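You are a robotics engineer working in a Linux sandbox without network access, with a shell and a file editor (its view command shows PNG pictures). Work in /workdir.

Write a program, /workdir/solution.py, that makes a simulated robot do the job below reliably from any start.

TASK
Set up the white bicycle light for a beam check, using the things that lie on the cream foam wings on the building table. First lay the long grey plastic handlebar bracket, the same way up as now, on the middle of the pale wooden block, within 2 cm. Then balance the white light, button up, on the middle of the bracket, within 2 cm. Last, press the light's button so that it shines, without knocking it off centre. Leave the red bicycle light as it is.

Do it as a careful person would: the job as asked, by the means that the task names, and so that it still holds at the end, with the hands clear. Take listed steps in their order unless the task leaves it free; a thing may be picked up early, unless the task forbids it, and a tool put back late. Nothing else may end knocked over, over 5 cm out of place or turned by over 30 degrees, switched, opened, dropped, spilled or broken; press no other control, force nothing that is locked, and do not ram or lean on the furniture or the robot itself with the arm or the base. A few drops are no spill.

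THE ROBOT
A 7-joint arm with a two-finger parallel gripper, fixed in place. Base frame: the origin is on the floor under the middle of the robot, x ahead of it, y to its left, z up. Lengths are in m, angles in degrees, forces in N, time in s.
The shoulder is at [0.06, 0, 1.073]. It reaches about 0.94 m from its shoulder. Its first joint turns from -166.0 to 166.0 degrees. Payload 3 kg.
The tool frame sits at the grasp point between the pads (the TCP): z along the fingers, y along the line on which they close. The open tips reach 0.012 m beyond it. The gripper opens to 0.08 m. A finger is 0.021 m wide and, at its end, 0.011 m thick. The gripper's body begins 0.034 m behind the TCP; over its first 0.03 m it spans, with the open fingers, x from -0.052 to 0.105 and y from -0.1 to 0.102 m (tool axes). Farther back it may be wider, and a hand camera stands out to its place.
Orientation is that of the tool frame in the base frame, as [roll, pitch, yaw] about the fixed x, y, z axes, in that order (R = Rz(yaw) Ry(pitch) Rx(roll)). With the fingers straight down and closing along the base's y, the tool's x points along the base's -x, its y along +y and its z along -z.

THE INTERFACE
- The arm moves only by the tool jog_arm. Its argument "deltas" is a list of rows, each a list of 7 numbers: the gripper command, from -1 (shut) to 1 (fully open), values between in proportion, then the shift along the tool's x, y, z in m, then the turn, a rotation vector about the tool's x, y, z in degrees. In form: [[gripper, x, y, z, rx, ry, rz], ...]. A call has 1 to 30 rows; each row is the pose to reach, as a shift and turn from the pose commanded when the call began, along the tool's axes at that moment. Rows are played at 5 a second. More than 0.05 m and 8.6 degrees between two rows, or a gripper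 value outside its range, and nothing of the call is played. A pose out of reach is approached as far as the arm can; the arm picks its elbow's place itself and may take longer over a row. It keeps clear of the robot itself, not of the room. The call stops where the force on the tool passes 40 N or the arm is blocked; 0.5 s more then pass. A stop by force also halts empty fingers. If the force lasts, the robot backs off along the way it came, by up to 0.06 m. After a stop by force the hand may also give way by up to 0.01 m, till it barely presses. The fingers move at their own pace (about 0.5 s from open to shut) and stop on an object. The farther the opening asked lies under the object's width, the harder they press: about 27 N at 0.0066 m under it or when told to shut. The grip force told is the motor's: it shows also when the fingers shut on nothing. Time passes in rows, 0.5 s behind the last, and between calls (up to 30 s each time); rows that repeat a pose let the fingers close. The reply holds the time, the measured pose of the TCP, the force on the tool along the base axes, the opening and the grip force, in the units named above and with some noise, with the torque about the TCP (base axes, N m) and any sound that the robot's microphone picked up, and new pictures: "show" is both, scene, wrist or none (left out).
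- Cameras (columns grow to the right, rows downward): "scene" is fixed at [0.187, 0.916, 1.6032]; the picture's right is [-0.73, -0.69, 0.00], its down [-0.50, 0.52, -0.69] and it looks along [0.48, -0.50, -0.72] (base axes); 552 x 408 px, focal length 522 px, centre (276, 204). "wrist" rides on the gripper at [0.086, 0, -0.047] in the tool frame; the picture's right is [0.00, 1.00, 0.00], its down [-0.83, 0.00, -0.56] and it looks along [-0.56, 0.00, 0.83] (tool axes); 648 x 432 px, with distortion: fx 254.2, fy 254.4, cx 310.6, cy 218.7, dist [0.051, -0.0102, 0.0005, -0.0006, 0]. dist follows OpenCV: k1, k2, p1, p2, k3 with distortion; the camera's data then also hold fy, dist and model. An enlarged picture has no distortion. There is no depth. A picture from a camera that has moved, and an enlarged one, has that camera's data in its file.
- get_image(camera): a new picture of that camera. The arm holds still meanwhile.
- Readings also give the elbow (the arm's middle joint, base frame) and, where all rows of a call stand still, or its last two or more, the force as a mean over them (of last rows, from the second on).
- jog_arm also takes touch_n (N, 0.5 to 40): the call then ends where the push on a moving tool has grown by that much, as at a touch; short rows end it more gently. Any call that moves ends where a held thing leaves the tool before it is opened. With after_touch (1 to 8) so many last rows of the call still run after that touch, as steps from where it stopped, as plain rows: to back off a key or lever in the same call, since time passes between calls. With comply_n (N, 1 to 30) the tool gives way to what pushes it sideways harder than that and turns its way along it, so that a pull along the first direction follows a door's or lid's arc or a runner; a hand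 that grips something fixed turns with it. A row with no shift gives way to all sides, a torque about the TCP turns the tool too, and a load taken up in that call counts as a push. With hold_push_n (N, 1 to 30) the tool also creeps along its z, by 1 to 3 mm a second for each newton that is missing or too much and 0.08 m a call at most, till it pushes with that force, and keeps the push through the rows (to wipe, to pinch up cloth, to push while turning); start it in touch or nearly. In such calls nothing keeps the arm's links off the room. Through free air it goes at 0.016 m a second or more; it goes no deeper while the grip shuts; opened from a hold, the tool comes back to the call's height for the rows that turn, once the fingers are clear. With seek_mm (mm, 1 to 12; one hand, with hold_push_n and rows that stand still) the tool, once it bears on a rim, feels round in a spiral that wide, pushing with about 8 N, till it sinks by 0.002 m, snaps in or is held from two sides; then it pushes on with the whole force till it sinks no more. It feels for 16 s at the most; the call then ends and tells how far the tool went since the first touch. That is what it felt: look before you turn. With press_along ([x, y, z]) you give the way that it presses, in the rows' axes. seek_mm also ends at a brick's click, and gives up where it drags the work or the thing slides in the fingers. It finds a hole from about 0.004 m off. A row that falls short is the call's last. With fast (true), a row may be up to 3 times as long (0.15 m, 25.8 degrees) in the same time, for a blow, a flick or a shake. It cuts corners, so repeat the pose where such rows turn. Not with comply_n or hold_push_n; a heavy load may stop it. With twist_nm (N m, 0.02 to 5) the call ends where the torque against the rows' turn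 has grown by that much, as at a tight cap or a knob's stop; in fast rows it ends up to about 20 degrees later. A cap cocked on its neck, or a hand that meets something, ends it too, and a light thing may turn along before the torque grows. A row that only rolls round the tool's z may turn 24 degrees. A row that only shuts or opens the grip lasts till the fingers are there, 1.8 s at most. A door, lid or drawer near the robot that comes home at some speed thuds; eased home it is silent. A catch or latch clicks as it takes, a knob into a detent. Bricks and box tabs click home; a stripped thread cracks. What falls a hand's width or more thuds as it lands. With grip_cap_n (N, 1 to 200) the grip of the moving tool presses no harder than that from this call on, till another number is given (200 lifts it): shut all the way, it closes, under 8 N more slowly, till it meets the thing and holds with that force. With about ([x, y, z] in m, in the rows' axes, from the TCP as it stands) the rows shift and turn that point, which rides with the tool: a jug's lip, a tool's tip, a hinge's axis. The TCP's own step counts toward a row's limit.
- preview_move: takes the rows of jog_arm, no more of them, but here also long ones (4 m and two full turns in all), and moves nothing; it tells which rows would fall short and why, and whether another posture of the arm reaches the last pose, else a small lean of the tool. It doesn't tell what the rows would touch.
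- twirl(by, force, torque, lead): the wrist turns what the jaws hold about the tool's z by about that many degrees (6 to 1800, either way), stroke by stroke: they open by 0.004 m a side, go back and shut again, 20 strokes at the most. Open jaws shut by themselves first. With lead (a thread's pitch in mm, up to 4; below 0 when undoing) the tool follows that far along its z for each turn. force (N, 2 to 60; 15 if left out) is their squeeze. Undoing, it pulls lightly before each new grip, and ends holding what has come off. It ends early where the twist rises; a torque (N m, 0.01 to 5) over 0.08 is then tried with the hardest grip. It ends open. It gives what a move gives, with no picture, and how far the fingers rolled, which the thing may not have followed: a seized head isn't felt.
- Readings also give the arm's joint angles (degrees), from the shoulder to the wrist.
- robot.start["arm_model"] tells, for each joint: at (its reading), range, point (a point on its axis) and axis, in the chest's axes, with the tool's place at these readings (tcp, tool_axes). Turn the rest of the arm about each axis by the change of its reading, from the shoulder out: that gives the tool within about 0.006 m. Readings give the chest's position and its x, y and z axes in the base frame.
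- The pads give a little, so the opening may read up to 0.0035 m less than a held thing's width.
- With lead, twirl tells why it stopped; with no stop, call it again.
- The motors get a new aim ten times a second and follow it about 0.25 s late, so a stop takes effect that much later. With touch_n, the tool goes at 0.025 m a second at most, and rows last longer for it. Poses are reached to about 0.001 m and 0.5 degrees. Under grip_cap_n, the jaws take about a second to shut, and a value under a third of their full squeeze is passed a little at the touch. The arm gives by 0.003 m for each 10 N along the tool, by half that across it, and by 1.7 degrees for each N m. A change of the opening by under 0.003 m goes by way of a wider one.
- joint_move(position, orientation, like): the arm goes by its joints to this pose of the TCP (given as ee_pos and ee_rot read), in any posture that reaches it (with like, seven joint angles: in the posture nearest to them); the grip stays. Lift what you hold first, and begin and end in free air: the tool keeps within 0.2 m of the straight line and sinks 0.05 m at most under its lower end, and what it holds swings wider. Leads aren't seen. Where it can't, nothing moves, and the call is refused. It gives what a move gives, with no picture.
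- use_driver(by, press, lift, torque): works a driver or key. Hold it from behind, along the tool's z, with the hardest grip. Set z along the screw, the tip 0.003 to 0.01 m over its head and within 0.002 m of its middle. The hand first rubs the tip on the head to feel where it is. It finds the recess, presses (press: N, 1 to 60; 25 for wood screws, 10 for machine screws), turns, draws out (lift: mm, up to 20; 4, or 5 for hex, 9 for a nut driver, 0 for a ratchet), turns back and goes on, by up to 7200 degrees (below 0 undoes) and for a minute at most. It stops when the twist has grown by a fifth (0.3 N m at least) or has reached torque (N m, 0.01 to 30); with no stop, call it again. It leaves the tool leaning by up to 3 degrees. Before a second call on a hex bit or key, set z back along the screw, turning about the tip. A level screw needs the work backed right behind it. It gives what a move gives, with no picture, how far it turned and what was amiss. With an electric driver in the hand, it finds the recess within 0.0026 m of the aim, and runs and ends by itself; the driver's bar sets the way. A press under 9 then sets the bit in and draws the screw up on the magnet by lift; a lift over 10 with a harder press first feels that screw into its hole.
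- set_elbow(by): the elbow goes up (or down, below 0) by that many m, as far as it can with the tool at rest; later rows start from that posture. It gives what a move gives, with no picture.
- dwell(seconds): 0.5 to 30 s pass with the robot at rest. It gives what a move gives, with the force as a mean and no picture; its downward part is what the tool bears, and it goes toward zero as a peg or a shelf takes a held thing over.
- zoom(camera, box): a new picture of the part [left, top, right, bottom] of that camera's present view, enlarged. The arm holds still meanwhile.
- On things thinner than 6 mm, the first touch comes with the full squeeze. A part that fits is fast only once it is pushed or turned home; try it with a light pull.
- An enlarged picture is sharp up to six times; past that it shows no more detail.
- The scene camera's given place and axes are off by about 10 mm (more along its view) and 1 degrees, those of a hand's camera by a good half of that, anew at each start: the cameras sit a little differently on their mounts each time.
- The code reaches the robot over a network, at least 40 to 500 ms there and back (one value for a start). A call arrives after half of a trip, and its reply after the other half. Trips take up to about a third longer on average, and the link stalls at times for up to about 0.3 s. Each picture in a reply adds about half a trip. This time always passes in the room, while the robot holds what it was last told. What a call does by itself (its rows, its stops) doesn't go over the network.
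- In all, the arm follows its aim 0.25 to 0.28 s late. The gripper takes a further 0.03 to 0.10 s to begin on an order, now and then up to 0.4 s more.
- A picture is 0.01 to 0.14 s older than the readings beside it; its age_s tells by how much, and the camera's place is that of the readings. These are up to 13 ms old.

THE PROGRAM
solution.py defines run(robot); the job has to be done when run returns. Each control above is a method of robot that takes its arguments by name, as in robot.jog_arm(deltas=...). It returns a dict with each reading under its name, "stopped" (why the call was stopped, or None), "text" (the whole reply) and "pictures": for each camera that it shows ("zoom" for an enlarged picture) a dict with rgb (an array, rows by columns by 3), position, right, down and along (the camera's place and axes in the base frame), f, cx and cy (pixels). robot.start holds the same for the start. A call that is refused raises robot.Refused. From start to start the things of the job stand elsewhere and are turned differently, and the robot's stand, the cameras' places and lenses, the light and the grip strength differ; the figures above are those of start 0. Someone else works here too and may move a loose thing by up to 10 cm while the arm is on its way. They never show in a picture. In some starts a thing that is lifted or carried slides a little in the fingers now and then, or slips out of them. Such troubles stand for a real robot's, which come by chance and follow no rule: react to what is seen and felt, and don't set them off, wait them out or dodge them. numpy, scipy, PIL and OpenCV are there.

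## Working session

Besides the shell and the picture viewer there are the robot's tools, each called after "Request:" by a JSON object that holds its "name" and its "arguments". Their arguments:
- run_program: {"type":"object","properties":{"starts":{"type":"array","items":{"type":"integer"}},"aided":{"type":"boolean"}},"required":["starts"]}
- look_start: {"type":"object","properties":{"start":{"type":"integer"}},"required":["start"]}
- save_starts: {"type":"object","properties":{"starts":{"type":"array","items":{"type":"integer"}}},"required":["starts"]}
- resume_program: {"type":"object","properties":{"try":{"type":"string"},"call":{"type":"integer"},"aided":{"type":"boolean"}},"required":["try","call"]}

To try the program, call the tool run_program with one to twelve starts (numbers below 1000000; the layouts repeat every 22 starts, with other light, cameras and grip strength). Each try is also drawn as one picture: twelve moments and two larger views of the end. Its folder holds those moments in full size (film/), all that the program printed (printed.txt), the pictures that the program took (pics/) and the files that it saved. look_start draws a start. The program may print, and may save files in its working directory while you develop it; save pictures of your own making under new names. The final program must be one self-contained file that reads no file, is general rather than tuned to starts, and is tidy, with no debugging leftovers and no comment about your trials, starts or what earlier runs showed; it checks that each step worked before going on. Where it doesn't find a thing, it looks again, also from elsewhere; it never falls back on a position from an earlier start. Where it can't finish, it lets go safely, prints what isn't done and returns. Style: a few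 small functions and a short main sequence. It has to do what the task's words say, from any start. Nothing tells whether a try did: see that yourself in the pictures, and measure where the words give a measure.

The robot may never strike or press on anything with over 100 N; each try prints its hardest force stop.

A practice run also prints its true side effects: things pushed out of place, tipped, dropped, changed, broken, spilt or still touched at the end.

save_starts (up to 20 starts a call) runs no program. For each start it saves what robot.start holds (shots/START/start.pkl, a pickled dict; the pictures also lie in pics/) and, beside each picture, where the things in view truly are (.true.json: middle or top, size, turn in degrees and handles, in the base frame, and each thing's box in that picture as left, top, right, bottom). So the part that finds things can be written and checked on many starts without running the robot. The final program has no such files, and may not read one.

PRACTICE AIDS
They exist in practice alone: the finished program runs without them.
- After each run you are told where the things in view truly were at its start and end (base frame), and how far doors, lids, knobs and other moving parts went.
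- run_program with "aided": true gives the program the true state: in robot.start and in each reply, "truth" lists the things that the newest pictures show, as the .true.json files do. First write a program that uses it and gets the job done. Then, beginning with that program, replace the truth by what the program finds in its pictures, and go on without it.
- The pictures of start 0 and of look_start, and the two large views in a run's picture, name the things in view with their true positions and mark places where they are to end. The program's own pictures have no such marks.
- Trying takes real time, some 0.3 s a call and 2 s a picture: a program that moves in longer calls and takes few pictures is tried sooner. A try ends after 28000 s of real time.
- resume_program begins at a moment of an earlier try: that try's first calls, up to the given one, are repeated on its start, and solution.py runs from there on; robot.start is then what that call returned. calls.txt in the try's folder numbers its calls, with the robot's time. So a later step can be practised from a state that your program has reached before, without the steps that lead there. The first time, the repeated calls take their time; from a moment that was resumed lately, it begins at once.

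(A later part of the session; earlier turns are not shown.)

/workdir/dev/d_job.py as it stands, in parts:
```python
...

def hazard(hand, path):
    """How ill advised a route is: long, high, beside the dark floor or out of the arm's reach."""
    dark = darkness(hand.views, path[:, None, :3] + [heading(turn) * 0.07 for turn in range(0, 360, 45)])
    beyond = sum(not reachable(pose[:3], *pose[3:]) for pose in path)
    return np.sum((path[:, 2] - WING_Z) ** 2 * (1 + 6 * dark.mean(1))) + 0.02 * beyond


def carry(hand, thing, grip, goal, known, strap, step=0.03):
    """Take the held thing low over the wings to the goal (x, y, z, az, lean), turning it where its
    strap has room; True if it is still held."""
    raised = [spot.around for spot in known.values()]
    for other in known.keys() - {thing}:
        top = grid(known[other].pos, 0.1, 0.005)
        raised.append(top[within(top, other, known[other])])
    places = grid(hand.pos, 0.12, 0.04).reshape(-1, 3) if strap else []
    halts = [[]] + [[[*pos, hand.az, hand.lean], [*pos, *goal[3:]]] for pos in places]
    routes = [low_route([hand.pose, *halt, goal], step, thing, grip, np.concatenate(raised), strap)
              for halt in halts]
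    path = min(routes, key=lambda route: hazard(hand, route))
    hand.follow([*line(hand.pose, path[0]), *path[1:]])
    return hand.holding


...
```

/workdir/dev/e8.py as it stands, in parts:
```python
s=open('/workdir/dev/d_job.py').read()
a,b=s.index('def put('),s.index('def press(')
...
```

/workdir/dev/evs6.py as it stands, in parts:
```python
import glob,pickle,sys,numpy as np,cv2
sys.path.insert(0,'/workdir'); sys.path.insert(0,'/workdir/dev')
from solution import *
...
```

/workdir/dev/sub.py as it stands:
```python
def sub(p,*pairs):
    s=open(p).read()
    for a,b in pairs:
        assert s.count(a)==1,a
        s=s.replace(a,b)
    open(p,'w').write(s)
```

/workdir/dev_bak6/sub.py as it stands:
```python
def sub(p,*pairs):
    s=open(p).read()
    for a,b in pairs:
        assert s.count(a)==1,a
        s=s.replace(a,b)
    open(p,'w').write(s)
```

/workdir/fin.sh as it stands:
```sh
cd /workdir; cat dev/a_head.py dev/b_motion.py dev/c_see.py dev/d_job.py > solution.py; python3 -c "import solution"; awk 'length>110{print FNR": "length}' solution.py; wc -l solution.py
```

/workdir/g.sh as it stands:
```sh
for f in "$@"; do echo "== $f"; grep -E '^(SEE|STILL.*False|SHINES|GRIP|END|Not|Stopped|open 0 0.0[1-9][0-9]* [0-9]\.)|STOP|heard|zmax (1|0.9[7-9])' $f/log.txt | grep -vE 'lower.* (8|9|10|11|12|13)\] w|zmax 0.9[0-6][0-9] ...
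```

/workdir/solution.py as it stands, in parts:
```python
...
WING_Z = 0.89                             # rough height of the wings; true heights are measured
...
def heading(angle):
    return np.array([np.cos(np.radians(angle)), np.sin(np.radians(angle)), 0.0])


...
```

Request:
{"name": "run_program", "arguments": {"starts": [0,3,7], "aided": true}}

```text
start 0: the program ran to its end; ended at 398 s after 241 calls; force stops 0; side effects: none; picture: runs/050_start0/film.png
truly, at the start (base frame, m): handlebar bracket middle [0.54, 0.775, 0.896], turned -90.0 degrees; spruce block middle [0.689, 0.386, 0.901], turned 4.0 degrees; white bicycle light middle [0.496, 0.501, 0.894], turned -121.0 degrees; white light button middle [0.495, 0.499, 0.904], slid to -0.0 (shut 0.0, open 0.001); blue battery pack middle [0.293, 0.329, 0.915], turned -96.0 degrees; foam wing middle [0.289, 0.432, 0.884], turned -90.0 degrees; balance lead middle [0.202, 0.324, 0.911], turned to -0.1 degrees (shut -80.0, open 80.0); red battery lead middle [0.214, 0.345, 0.9], turned to -0.5 degrees (shut -70.0, open 70.0); black battery lead middle [0.217, 0.331, 0.898], turned to -0.3 degrees (shut -70.0, open 70.0); white battery pack middle [0.344, 0.49, 0.904], turned -88.0 degrees; red battery lead middle [0.149, 0.364, 0.925], turned to -0.0 degrees (shut -80.0, open 80.0); black battery lead middle [0.179, 0.366, 0.902], turned to 0.0 degrees (shut -80.0, open 80.0); black battery lead middle [0.263, 0.479, 0.892], turned to -0.4 degrees (shut -70.0, open 70.0); red battery lead middle [0.259, 0.484, 0.893], turned to -0.6 degrees (shut -70.0, open 70.0); balance lead middle [0.227, 0.485, 0.9], turned to -0.9 degrees (shut -80.0, open 80.0); red battery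 lead middle [0.169, 0.388, 0.894], turned to 0.0 degrees (shut -80.0, open 80.0)
truly, at the end (base frame, m): handlebar bracket middle [0.689, 0.382, 0.921], turned -150.0 degrees; spruce block middle [0.688, 0.38, 0.901], turned 8.0 degrees; white bicycle light middle [0.69, 0.382, 0.94], turned -150.0 degrees; white light button middle [0.687, 0.381, 0.95], slid to -0.0 (shut 0.0, open 0.001); rubber strap middle [0.641, 0.358, 0.937], turned to -1.6 degrees (shut -85.0, open 85.0); foam wing middle [0.289, 0.432, 0.884], turned -90.0 degrees; white battery pack middle [0.344, 0.49, 0.904], turned -88.0 degrees; blue battery pack middle [0.293, 0.329, 0.915], turned -96.0 degrees; red light button middle [0.675, 0.651, 0.91], slid to -0.0 (shut 0.0, open 0.001); red bicycle light middle [0.672, 0.65, 0.9], turned 0.0 degrees; rubber strap middle [0.727, 0.631, 0.896], turned to 0.2 degrees (shut -85.0, open 85.0); black battery lead middle [0.263, 0.479, 0.892], turned to -0.5 degrees (shut -70.0, open 70.0); fibreboard building board middle [0.372, 0.555, 0.874], turned -90.0 degrees; blue battery pack middle [0.303, 0.607, 0.914], turned -94.0 degrees; black battery lead middle [0.217, 0.331, 0.898], turned to -1.0 degrees (shut -70.0, open 70.0); red battery lead middle [0.214, 0.345, 0.9], turned to -0.6 degrees (shut -70.0, open 70.0)
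truly, parts that move: white light button slides from 0 (shut) to 1 (open) mm: -0 at the start, -0 to -0 on the way, -0 at the end; balance lead turns from -80 (shut) to 80 (open) degrees: -0.1 at the start, -0.4 to -0.1 on the way, -0.4 at the end; red battery lead turns from -70 (shut) to 70 (open) degrees: -0.5 at the start, -0.6 to -0.5 on the way, -0.6 at the end; black battery lead turns from -70 (shut) to 70 (open) degrees: -0.3 at the start, -1 to -0.3 on the way, -1 at the end; red battery lead turns from -80 (shut) to 80 (open) degrees: -0 at the start, -0 to -0 on the way, -0 at the end; black battery lead turns from -80 (shut) to 80 (open) degrees: 0 at the start, 0 to 0 on the way, 0 at the end; black battery lead turns from -70 (shut) to 70 (open) degrees: -0.4 at the start, -0.5 to -0.4 on the way, -0.5 at the end; red battery lead turns from -70 (shut) to 70 (open) degrees: -0.6 at the start, -0.6 to -0.6 on the way, -0.6 at the end

start 3: the program ran to its end; ended at 502 s after 282 calls; force stops 1, the hardest at 40 N; side effects: none; picture: runs/050_start3/film.png
truly, at the start (base frame, m): handlebar bracket middle [0.963, 0.132, 0.896], turned -135.0 degrees; spruce block middle [0.743, -0.162, 0.9], turned -45.0 degrees; white bicycle light middle [0.775, -0.066, 0.894], turned 86.0 degrees; white light button middle [0.776, -0.062, 0.904], slid to -0.0 (shut 0.0, open 0.001); red battery lead middle [0.363, 0.152, 0.925], turned to -0.0 degrees (shut -80.0, open 80.0); balance lead middle [0.372, 0.087, 0.911], turned to -0.1 degrees (shut -80.0, open 80.0); blue battery pack middle [0.44, 0.026, 0.915], turned -141.0 degrees; black battery lead middle [0.346, 0.158, 0.913], turned to -0.0 degrees (shut -80.0, open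 80.0); red battery lead middle [0.314, 0.166, 0.922], turned to -0.3 degrees (shut -70.0, open 70.0); red battery lead middle [0.395, 0.093, 0.9], turned to -0.5 degrees (shut -70.0, open 70.0); black battery lead middle [0.385, 0.132, 0.902], turned to 0.0 degrees (shut -80.0, open 80.0); black battery lead middle [0.388, 0.081, 0.898], turned to -0.3 degrees (shut -70.0, open 70.0); black battery lead middle [0.311, 0.157, 0.915], turned to -0.2 degrees (shut -70.0, open 70.0); balance lead middle [0.318, 0.151, 0.905], turned to -0.1 degrees (shut -80.0, open 80.0); red battery lead middle [0.394, 0.155, 0.894], turned to 0.0 degrees (shut -80.0, open 80.0); black battery lead middle [0.432, 0.189, 0.903], turned to 0.0 degrees (shut -80.0, open 80.0)
truly, at the end (base frame, m): handlebar bracket middle [0.746, -0.162, 0.919], turned 163.0 degrees; spruce block middle [0.742, -0.163, 0.9], turned -44.0 degrees; white bicycle light middle [0.749, -0.162, 0.938], turned 162.0 degrees; white light button middle [0.746, -0.161, 0.948], slid to -0.0 (shut 0.0, open 0.001); rubber strap middle [0.698, -0.142, 0.936], turned to -4.1 degrees (shut -85.0, open 85.0); foam wing middle [0.509, 0.101, 0.884], turned -135.0 degrees; white battery pack middle [0.589, 0.103, 0.904], turned -133.0 degrees; blue battery pack middle [0.44, 0.026, 0.915], turned -141.0 degrees; red light button middle [0.939, -0.015, 0.91], slid to -0.0 (shut 0.0, open 0.001); red bicycle light middle [0.937, -0.013, 0.9], turned -45.0 degrees; fibreboard building board middle [0.656, 0.129, 0.874], turned -135.0 degrees; blue battery pack middle [0.645, 0.216, 0.914], turned -138.0 degrees; rubber strap middle [0.962, -0.066, 0.896], turned to 0.2 degrees (shut -85.0, open 85.0); foam wing middle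 [0.689, 0.286, 0.883], turned -135.0 degrees; balance lead middle [0.573, 0.286, 0.899], turned to -1.0 degrees (shut -80.0, open 80.0)
truly, parts that move: white light button slides from 0 (shut) to 1 (open) mm: -0 at the start, -0 to -0 on the way, -0 at the end; red battery lead turns from -80 (shut) to 80 (open) degrees: -0 at the start, -0 to -0 on the way, -0 at the end; balance lead turns from -80 (shut) to 80 (open) degrees: -0.1 at the start, -0.1 to -0.1 on the way, -0.1 at the end; black battery lead turns from -80 (shut) to 80 (open) degrees: -0 at the start, -0 to -0 on the way, -0 at the end; red battery lead turns from -70 (shut) to 70 (open) degrees: -0.3 at the start, -0.3 to -0.3 on the way, -0.3 at the end; red battery lead turns from -70 (shut) to 70 (open) degrees: -0.5 at the start, -0.5 to -0.5 on the way, -0.5 at the end; black battery lead turns from -80 (shut) to 80 (open) degrees: 0 at the start, 0 to 0 on the way, 0 at the end; black battery lead turns from -70 (shut) to 70 (open) degrees: -0.3 at the start, -0.3 to -0.3 on the way, -0.3 at the end

start 7: the program ran to its end; ended at 573 s after 291 calls; force stops 0; side effects: none; picture: runs/050_start7/film.png
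truly, at the start (base frame, m): handlebar bracket middle [0.493, 0.682, 0.9], turned -90.0 degrees; spruce block middle [0.807, 0.468, 0.897], turned 93.0 degrees; white bicycle light middle [0.522, 0.329, 0.903], turned 164.0 degrees; white light button middle [0.519, 0.331, 0.912], slid to -0.0 (shut 0.0, open 0.001); blue battery pack middle [0.393, 0.329, 0.915], turned -96.0 degrees; balance lead middle [0.302, 0.324, 0.911], turned to -0.1 degrees (shut -80.0, open 80.0); black battery lead middle [0.317, 0.331, 0.898], turned to -0.3 degrees (shut -70.0, open 70.0); rubber strap middle [0.471, 0.348, 0.896], turned to 0.2 degrees (shut -85.0, open 85.0); red battery lead middle [0.314, 0.345, 0.9], turned to -0.5 degrees (shut -70.0, open 70.0); black battery lead middle [0.279, 0.366, 0.902], turned to 0.0 degrees (shut -80.0, open 80.0)
truly, at the end (base frame, m): handlebar bracket middle [0.806, 0.47, 0.917], turned -153.0 degrees; spruce block middle [0.807, 0.468, 0.897], turned 93.0 degrees; white bicycle light middle [0.805, 0.471, 0.936], turned -153.0 degrees; white light button middle [0.803, 0.47, 0.945], slid to -0.0 (shut 0.0, open 0.001); rubber strap middle [0.755, 0.449, 0.932], turned to 0.1 degrees (shut -85.0, open 85.0); foam wing middle [0.389, 0.432, 0.884], turned -90.0 degrees; white battery pack middle [0.444, 0.49, 0.904], turned -88.0 degrees; blue battery pack middle [0.392, 0.33, 0.915], turned -96.0 degrees; red light button middle [0.775, 0.65, 0.91], slid to -0.0 (shut 0.0, open 0.001); red bicycle light middle [0.772, 0.65, 0.9], turned 0.0 degrees; rubber strap middle [0.827, 0.631, 0.896], turned to 0.2 degrees (shut -85.0, open 85.0); fibreboard building board middle [0.473, 0.555, 0.874], turned -90.0 degrees; black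 battery lead middle [0.363, 0.479, 0.892], turned to -0.5 degrees (shut -70.0, open 70.0); blue battery pack middle [0.403, 0.607, 0.914], turned -94.0 degrees; balance lead middle [0.327, 0.485, 0.899], turned to -2.3 degrees (shut -80.0, open 80.0); red battery lead middle [0.313, 0.345, 0.899], turned to -0.6 degrees (shut -70.0, open 70.0)
truly, parts that move: white light button slides from 0 (shut) to 1 (open) mm: -0 at the start, -0 to -0 on the way, -0 at the end; balance lead turns from -80 (shut) to 80 (open) degrees: -0.1 at the start, -2.3 to -0.1 on the way, -2.3 at the end; black battery lead turns from -70 (shut) to 70 (open) degrees: -0.3 at the start, -0.8 to -0.3 on the way, -0.8 at the end; rubber strap turns from -85 (shut) to 85 (open) degrees: 0.2 at the start, 0.2 to 32.5 on the way, 0.2 at the end; red battery lead turns from -70 (shut) to 70 (open) degrees: -0.5 at the start, -1 to -0.2 on the way, -0.6 at the end; black battery lead turns from -80 (shut) to 80 (open) degrees: 0 at the start, 0 to 0 on the way, 0 at the end; black battery lead turns from -70 (shut) to 70 (open) degrees: -0.4 at the start, -0.5 to -0.4 on the way, -0.5 at the end; balance lead turns from -80 (shut) to 80 (open) degrees: -0.1 at the start, -0.5 to -0.1 on the way, -0.5 at the end
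```

```bash
cd /workdir; sh g.sh runs/050_* | cut -c1-420; grep -h STILL runs/050_*/log.txt | cut -c1-60 | tr '\n' ';'; echo; grep -n -B3 -A4 -E "STOP.*(40|passed|force)" runs/050_start3/log.txt | cut -c1-150 | head -30
```

```text
== runs/050_start0
SEE (brack 44) | woode 74 [.691 .388 .91 ] 4 err [2 2 0] 0;SEE white 87 [1 1 0] -1;SEE brack 77 [1 0 2] 0 | brack 77 [.541 .775 .906] 270 err [1 0 2] 0;END corrupt bracket
GRIP None liked 0;END before slide bracket ([.54, .775, .896], -90.0, 'TILT', 3);END shift [-.035 -.061 . ];bear_on [.542 .742 .916] az 57 ln 28 e [0 0 8] w .0001 21.1 TOUCH ;END drag force [-.8, .4, 2.5] lean 28 e [. -. 3.];END after slide bracket ([.506, .716, .899], -91.0, 'TILT', 3);SEE (brack 45);SEE brack 83 [1 0 -1] 1 | brack 83 [.506 .716 .906] 270 err [0 0 -1] 1
GRIP [.506 .709 .906] az 436 skew -14 turn 180 lean 35 liked 0;STILL wooden block False .29 err [-10 60 0] 0;set_down [.506 .71 .89 ] az 76 ln 35 e [1 0 15] w .0271 26.8 TOUCH ;SEE brack 81 [1 0 1] 0 | brack 82 [.509 .718 .908] 256 err [1 1 1] 0;SEE woode 67 [2 2 0] 0;SEE woode 81 [2 1 0] 0
GRIP [.507 .711 .908] az 436 skew 0 turn 180 lean 35 liked 0;carry [.636 .36 .958] az 27 ln 35 e [1 -4 -1] w .0271 26.4 zmax .996 rows 16 ;SEE brack 88 [1 1 1] 0 | brack 88 [.69 .389 .93 ] 206 err [0 0 1] 0 | woode 81 [.69 .388 .91 ] 4 err [1 2 0] 0;END corrupt white light
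GRIP [.497 .502 .9 ] az 418 skew 0 turn 180 lean 0 liked 0;carry [.629 .424 .971] az 26 ln 0 e [-3 -1 0] w .0297 26.9 zmax .971 rows 3 ;carry [.679 .448 .971] az 26 ln 0 e [0 1 -2] w .0297 27.1 zmax .971 rows 14 ;carry [.497 .502 .928] az 49 ln 0 e [-3 -3 -1] w .0297 27.9 zmax 1.011 rows 10 ;set_down [.494 .499 .89 ] az 49 ln 0 e [3 1 11] w .0297 27.1 TOUCH ;SEE white 87 [1 1 0] -1 | white 67 [.496 .498 .902] 230 err
GRIP [.497 .5 .9 ] az 410 skew 0 turn 180 lean 0 liked 0;carry [.642 .356 .973] az 30 ln 0 e [0 2 1] w .0295 27.3 zmax .973 rows 3 ;carry [.689 .383 .973] az 30 ln 0 e [0 -1 -1] w .0295 26.8 zmax .973 rows 14 ;lower [.689 .383 .939] az 30 ln 0 e [1 1 7] w .0295 27.2 TOUCH ;SEE white 86 [1 1 0] 1 | white 86 [.69 .384 .948] 212 err [1 1 0] 1 | white 86 [.69 .384 .948] 212 err [1 1 0] 1 | woode 72 [.689 ;SHINES -.02;cli
== runs/050_start3
SEE white 72 [0 1 2] -2 | woode 73 [.744 -.16 .908] 314 err [1 2 -1] -1;SEE white 81 [0 1 0] 2 | woode 79 [.745 -.162 .908] 314 err [2 0 -1] -1 | woode 56 [.696 -.209 .91 ] 316 err [-47 -47 1] 1;SEE brack 80 [0 1 2] -1;END corrupt bracket
GRIP None liked 0;END before slide bracket ([.963, .132, .896], -135.0, 'TILT', 3);END shift [-.068 -.017 . ];bear_on [.94 .109 .916] az 7 ln 28 e [0 0 8] w .0002 16.3 TOUCH ;END drag force [.3, .6, 2.8] lean 28 e [-1. -. 3.];END after slide bracket ([.896, .115, .899], -136.0, 'TILT', 3);SEE ;SEE brack 84 [0 1 1] 0 | brack 83 [.897 .116 .908] 224 err [1 1 1] 0
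GRIP [.891 .111 .906] az 224 skew 0 turn 0 lean -15 liked 0;STILL wooden block False .05 err [34 52 -1] -1;set_down [.891 .112 .89 ] az -136 ln -15 e [-1 0 17] w .0273 21.0 TOUCH ;SEE brack 84 [0 1 1] 0 | brack 84 [.894 .116 .908] 224 err [0 1 1] 0;SEE white 83 [0 1 2] 2 | white 83 [.775 -.065 .904] 88 err [0 1 2] 2 | woode 68 [.744 -.161 .908] 314 err [1 1 -1] -1;SEE white 73 [0 1 2] 2 | woode 84 [.744 -.161 .908] 3
GRIP [.889 .111 .906] az 224 skew 0 turn 0 lean -15 liked 0;STILL bracket False .33 err [-16 -52 3] 0;SEE brack 80 [0 0 3] 0 | brack 80 [.91 .168 .908] 224 err [0 0 3] 0;SEE brack 82 [-1 2 1] 0 | brack 82 [.91 .17 .906] 224 err [0 2 1] 0
GRIP [.905 .165 .906] az 390 skew -14 turn 180 lean 35 liked 0;SEE white 74 [1 2 0] 0 | brack 89 [.746 -.16 .928] 162 err [-1 2 1] 0 | brack 89 [.746 -.161 .928] 162 err [-1 1 1] 0 | woode 80 [;END corrupt white light
GRIP [.775 -.065 .9 ] az 268 skew 0 turn 180 lean 0 liked 0;carry [.674 -.076 .949] az -86 ln 1 e [102 91 1] w .0287 19.9 zmax .969 rows 21 STOP the force on the tool passe ;lower [.779 -.11 .935] az -18 ln 0 e [1 0 15] w .0286 19.7 TOUCH ;SEE white 87 [0 2 -1] 0 | white 87 [.819 -.109 .902] 162 err [0 2 -1] 0 | brack 69 [.746 -.16 .928] 162 err [0 2 1] -1 | brack 70 
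GRIP [.819 -.109 .9 ] az 342 skew 0 turn 180 lean 0 liked 0;take [.819 -.109 .9 ] az -18 ln 0 e [0 1 2] w .0473 .0 TOUCH ;carry [.674 -.076 .949] az -18 ln 0 e [1 -2 4] w .0292 21.1 zmax 1.009 rows 10 ;carry [.775 -.065 1.009] az -5 ln 0 e [0 -1 1] w .0282 21.6 zmax 1.009 rows 5 ;set_down [.775 -.065 .89 ] az -5 ln 0 e [1 0 19] w .0282 21.3 TOUCH ;SEE white 88 [0 2 0] 1 | white 90 [.786 -.063 .902] 174 err [0 2 0] -1
GRIP [.786 -.063 .9 ] az 354 skew 0 turn 180 lean 0 liked 0;carry [.693 -.144 .971] az -18 ln 0 e [0 0 0] w .0292 20.8 zmax .971 rows 3 ;carry [.745 -.161 .971] az -18 ln 0 e [-1 0 0] w .0292 21.2 zmax .971 rows 14 ;SEE white 89 [0 1 0] 2 | white 90 [.748 -.161 .946] 164 err [0 1 0] 2 | white 90 [.748 -.161 .946] 164 err [0 1 0] 2 | woode 70 [.;SHINES -.04;click'];SHINES .39;SEE white 87 [0 1 0] 0 | white 88 [.749 -.
== runs/050_start7
SEE woode 84 [0 1 -2] -1;SEE white 77 [1 2 -1] 2 | white 78 [.522 .33 .91 ] 166 err [0 1 -1] 2;SEE brack 89 [0 1 0] 0 | brack 89 [.493 .684 .908] 270 err [0 2 0] 0 | brack 52 [.412 .774 .926] 184 err [-81 92 18] -86;END corrupt bracket
GRIP [.493 .708 .908] az 436 skew -14 turn 180 lean 35 liked 36;STILL bracket False .06 err [-78 -41 1] -2;SEE brack 65 [-2 0 1] 2 | brack 55 [.578 .728 .888] 276 err [7 4 -19] 4 | brack 53 [.412 .773 .926] 184 err [-159 49 19] -88;SEE brack 83 [0 2 -1] 0 | brack 81 [.571 .725 .908] 272 err [0 1 1] 0
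GRIP [.571 .719 .906] az 431 skew -21 turn 180 lean 35 liked 36;STILL wooden block False .18 err [-12 60 -2] -1;set_down [.571 .717 .89 ] az 71 ln 35 e [0 1 15] w .0272 39.2 TOUCH ;SEE brack 84 [0 1 0] 0 | brack 84 [.575 .73 .906] 250 err [0 0 0] 0;SEE (brack 48) | woode 68 [.808 .467 .904] 92 err [1 -1 -2] -1;SEE woode 81 [-1 2 0] -1
GRIP [.572 .724 .906] az 430 skew 0 turn 180 lean 35 liked 26;lower [.8 .466 .917] az 27 ln 35 e [0 0 14] w .0271 39.1 TOUCH ;SEE brack 85 [-1 2 -1] -1 | brack 85 [.806 .471 .924] 208 err [0 1 -1] 1 | woode 78 [.808 .469 .906] 92 err [1 1 0] -1;END corrupt white light
GRIP [.529 .329 .912] az 339 skew -7 turn 180 lean 30 liked 36;take [.529 .329 .912] az -21 ln 30 e [0 0 3] w .0478 .0 TOUCH ;carry [.529 .329 .94 ] az 35 ln 30 e [0 1 -1] w .0296 39.0 zmax .995 rows 15 ;set_down [.529 .33 .89 ] az 35 ln 30 e [-1 0 25] w .0296 39.3 TOUCH ;SEE white 84 [-1 2 -1] 0 | white 85 [.524 .328 .91 ] 218 err [0 2 -1] 0;SEE brack 70 [-1 3 1] 1 | brack 69 [.805 .473 .926] 208 err [-1 3 1] 1 | wo
GRIP [.524 .328 .912] az 391 skew -7 turn 180 lean 30 liked 28;take [.524 .328 .912] az 31 ln 29 e [0 0 1] w .0487 .1 TOUCH ;carry [.706 .423 .94 ] az 28 ln 29 e [-74 -39 -3] w .0001 30.2 zmax .940 rows 8 STOP the held thing left the too ;SEE ;SEE side None [48, 48, 50, 53];SEE ;SEE side None [51, 52, 53, 53];SEE ;SEE side None [39, 40, 42, 43];SEE white 89 [-1 1 1] 0 | brack 56 [.814 .474 .908] 208 err [8 4 -17] 1 |
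GRIP [.722 .444 .908] az 382 skew 0 turn 180 lean 30 liked 28;SEE white 84 [0 2 -1] 1 | white 84 [.805 .472 .942] 206 err [0 2 -1] -1 | white 84 [.805 .472 .942] 206 err [0 2 -1] -1 | woode 58;SHINES -.09;click'];SHINES .20;SEE white 84 [0 1 -2] 3 | white 83 [.805 .472 .942] 208 err [0 1 -2] 1 | white 84 [.806 .472 .942] 210 err [1 1 -2] 3 | woode 58 [;
STILL bracket True 0.76 err [ 0  0 -1] 1 tilt 3;STILL wooden block False 0.29 err [-10  60   0] 0 tilt 3;STILL bracket True 0.78 err [1 1 1] 0 tilt 3;STILL wooden block True 0.82 err [2 1 0] 0 tilt 3;STILL white light True 0.69 err [1 1 0] -1 tilt 3;STILL white light True 0.68 err [1 1 0] -1 tilt 3;STILL bracket True 0.82 err [0 0 3] 0 tilt 3;STILL bracket True 0.57 err [0 1 1] 0 tilt 3;STILL wooden block False 0.05 err [34 52 -1] -1 tilt 3;STILL bracket False 0.33 err [-16 -52   3] 0 tilt 3;STILL bracket True 0.77 err [0 2 1] 0 tilt 3;STILL wooden block True 0.85 err [ 1  1 -1] -1 tilt 3;STILL white light True 0.71 err [0 1 0] 2 tilt 3;STILL white light True 0.81 err [ 0  2 -1] 0 tilt 3;STILL white light True 0.77 err [0 2 0] -1 tilt 3;STILL bracket True 0.90 err [-1  1  3] -1 tilt 3;STILL bracket False 0.06 err [-78 -41   1] -2 tilt 3;STILL bracket True 0.79 err [ 0  2 -1] 0 tilt 3;STILL wooden block False 0.18 err [-12  60  -2] -1 tilt 3;STILL bracket True 0.82 err [0 0 0] 0 tilt 3;STILL wooden block True 0.78 err [-1  2  0] -1 tilt 3;STILL white light True 0.76 err [ 0  1 -1] 2 tilt 3;STILL white light True 0.75 err [ 0  2 -1] 0 tilt 3;STILL white light True 0.89 err [-1  1  1] 0 tilt 3;STILL bracket True 0.87 err [-1  2 -1] -1 tilt 3;
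31-END shift [-0.068 -0.017  0.   ]
32-open 0 0.0002 16.8 
33-go 115.4 travel [0.94  0.109 0.936] az 7 ln 28 e [0 0 1] w 0.0002 16.3   
34:go 117.6 bear_on [0.94  0.109 0.916] az 7 ln 28 e [0 0 8] w 0.0002 16.3  STOP  the force on the tool chang 
35-go 123.9 slide [0.872 0.092 0.925] az 7 ln 28 e [-1  0  3] w 0.0002 16.8   
36-END drag force [0.3, 0.6, 2.8] lean 28 e [-1. -0.  3.]
37-go 125.4 slide [0.871 0.092 0.958] az 7 ln 28 e [ 1  0 -1] w 0.0002 17.0   
38-END after slide bracket ([0.896, 0.115, 0.899], -136.0, 'TILT', 3)
--
57-go 171.7 carry [ 0.731 -0.099  0.956] az -14 ln -15 e [-1  1 -1] w 0.0273 20.9 zmax 0.956 rows 18  
58-STILL wooden block False 0.05 err [34 52 -1] -1 tilt 3
59-go 176.4 carry [0.891 0.111 0.934] az -136 ln -15 e [-1  0  0] w 0.0273 20.8 zmax 0.956 rows 18  
60:go 179.0 set_down [0.891 0.112 0.89 ] az -136 ln -15 e [-1  0 17] w 0.0273 21.0  STOP  the force on the tool chang 
61-open 0.032 0.0323 0.1 
62-open 0.046 0.0462 0.1 
63-go 183.4 let_go [0.89  0.111 0.937] az -136 ln -15 e [ 0 -1  0] w 0.0462 0.1   
64-go 184.9 travel [0.827 0.102 1.   ] az -136 ln -15 e [0 0 1] w 0.0462 0.1   
--
104-STILL wooden block True 0.85 err [ 1  1 -1] -1 tilt 3
105-go 282.3 carry [ 0.738 -0.159  0.96 ] az -18 ln 35 e [0 0 0] w 0.0271 21.0 zmax 0.960 rows 15  
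106-go 283.4 lower [ 0.738 -0.159  0.946] az -18 ln 35 e [0 0 0] w 0.0271 20.7   
107:go 285.4 lower [ 0.738 -0.159  0.919] az -18 ln 35 e [ 0  0 11] w 0.0271 20.7  STOP  the force on the tool chang 
108-open 0.032 0.0326 0.1 
109-open 0.047 0.0463 0.0 
110-go 289.6 let_go [ 0.738 -0.158  0.96 ] az -18 ln 35 e [ 0 -1 -1] w 0.0463 0.1   
111-go 290.9 travel [ 0.738 -0.16   1.011] az -18 ln 35 e [0 0 0] w 0.0463 0.0   
--
122-go 311.3 take [ 0.775 -0.065  0.93 ] az -92 ln 0 e [0 0 0] w 0.0483 0.0   
123-go 313.4 take [ 0.775 -0.065  0.9  ] az -92 ln 0 e [0 0 0] w 0.0483 0.0   
124-open 0 0.0291 20.8 
```

```bash
cd /workdir; sed -n 116,140p runs/050_start3/log.txt | cut -c1-170; ls runs/050_start3/film; awk '$2>308 && $2<330' runs/050_start3/calls.txt | cut -c1-150
```

```text
SEE white 74 [ 0.776 -0.064  0.902] 86 err [1 2 0] 0 tilt 3 | brack 89 [ 0.746 -0.16   0.928] 162 err [-1  2  1] 0 tilt 3 | brack 89 [ 0.746 -0.161  0.928] 162 err [-1  1
END corrupt white light
GRIP [ 0.775 -0.065  0.9  ] az 268 skew 0 turn 180 lean 0 ahead 0.000 crowd 0.00 liked 0
open 0.048 0.0483 0.0 
go 309.2 travel [ 0.775 -0.065  0.955] az -92 ln 0 e [ 0  0 -1] w 0.0483 0.0   
STILL white light True 0.71 err [0 1 0] 2 tilt 3
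go 311.3 take [ 0.775 -0.065  0.93 ] az -92 ln 0 e [0 0 0] w 0.0483 0.0   
go 313.4 take [ 0.775 -0.065  0.9  ] az -92 ln 0 e [0 0 0] w 0.0483 0.0   
open 0 0.0291 20.8 
go 317.8 carry [ 0.674 -0.076  0.949] az -86 ln 1 e [102  91   1] w 0.0287 19.9 zmax 0.969 rows 21 STOP  the force on the tool passe 
go 320.9 carry [ 0.726 -0.093  0.969] az -18 ln 0 e [ 1  0 -1] w 0.0287 19.2 zmax 0.969 rows 11  
go 324.4 carry [ 0.779 -0.11   0.969] az -18 ln 0 e [0 0 0] w 0.0286 19.3 zmax 0.969 rows 13  
go 326.4 lower [ 0.779 -0.11   0.935] az -18 ln 0 e [ 1  0 15] w 0.0286 19.7  STOP  the force on the tool chang 
open 0.034 0.0337 0.1 
open 0.048 0.0473 0.1 
go 330.6 let_go [ 0.779 -0.111  0.981] az -18 ln 0 e [0 0 0] w 0.0473 0.0   
go 331.9 travel [ 0.772 -0.109  1.02 ] az -18 ln 0 e [0 0 0] w 0.0473 0.2   
go 335.3 travel [ 0.72  -0.101  1.02 ] az -9 ln 34 e [0 1 0] w 0.0473 0.1   
go 337.2 inspect [ 0.674 -0.14   1.02 ] az -9 ln 34 e [0 0 1] w 0.0473 0.0   
go 339.1 inspect [ 0.779 -0.11   1.02 ] az -9 ln 34 e [0 0 0] w 0.0473 0.0   
go 341.1 inspect [ 0.688 -0.049  1.02 ] az -9 ln 34 e [0 1 1] w 0.0473 0.1   
SEE white 87 [ 0.819 -0.109  0.902] 162 err [ 0  2 -1] 0 tilt 3 | white 87 [ 0.819 -0.109  0.902] 162 err [ 0  2 -1] 0 tilt 3 | brack 69 [ 0.746 -0.16   0.928] 162 err [0
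GRIP [ 0.819 -0.109  0.9  ] az 342 skew 0 turn 180 lean 0 ahead 0.000 crowd 0.00 liked 0
open 0.048 0.0473 0.0 
go 351.2 travel [ 0.773 -0.103  0.955] az -18 ln 0 e [0 0 0] w 0.0473 0.1   
00_0s.png
01_20s.png
02_44s.png
03_94s.png
04_124s.png
05_143s.png
06_189s.png
07_229s.png
08_285s.png
09_348s.png
10_436s.png
11_502s.png
167 309.2 s jog_arm
168 309.4 s get_image
169 311.3 s jog_arm
170 313.4 s jog_arm
171 314.9 s jog_arm
172 317.8 s jog_arm
173 320.9 s jog_arm
174 324.4 s jog_arm
175 326.4 s jog_arm
176 327.7 s jog_arm
177 329.1 s jog_arm
```

View /workdir/runs/050_start3/film.png

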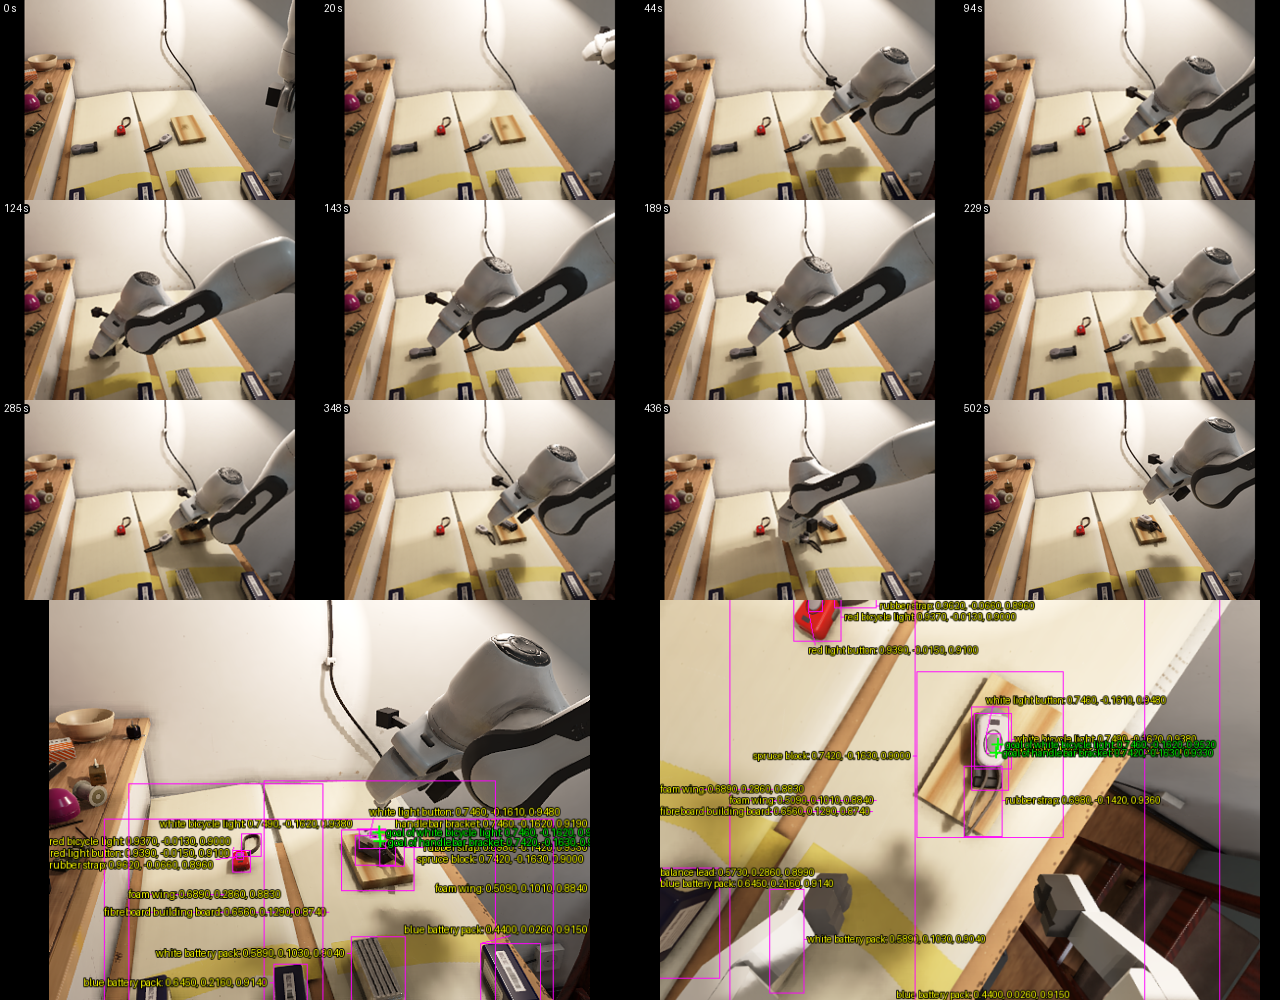

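```bash
cd /workdir; cat > dev/e9.py <<'E'
import sys; sys.path.insert(0,'/workdir/dev')
from sub import sub
sub('/workdir/dev/d_job.py',('''def hazard(hand, path):
    """How ill advised a route is: long, high, beside the dark floor or out of the arm's reach."""
''','''def hazard(hand, grip, path):
    """How ill advised a route is: long, high, beside the dark floor, out of the arm's reach, or
    pushing the strap ahead, where it may jam."""
'''),('''    return np.sum((path[:, 2] - WING_Z) ** 2 * (1 + 6 * dark.mean(1))) + 0.02 * beyond
''','''    pushed = sum(max(0, (new - old)[:3] @ heading(old[3] + grip.turn)) for old, new in zip(path, path[1:]))
    return np.sum((path[:, 2] - WING_Z) ** 2 * (1 + 6 * dark.mean(1))) + 0.02 * beyond + 0.5 * pushed
'''),('hazard(hand, route)','hazard(hand, grip, route)'))
E
python3 dev/e9.py; sh fin.sh; cp solution.py final_v4.py
```

```text
896 solution.py
```

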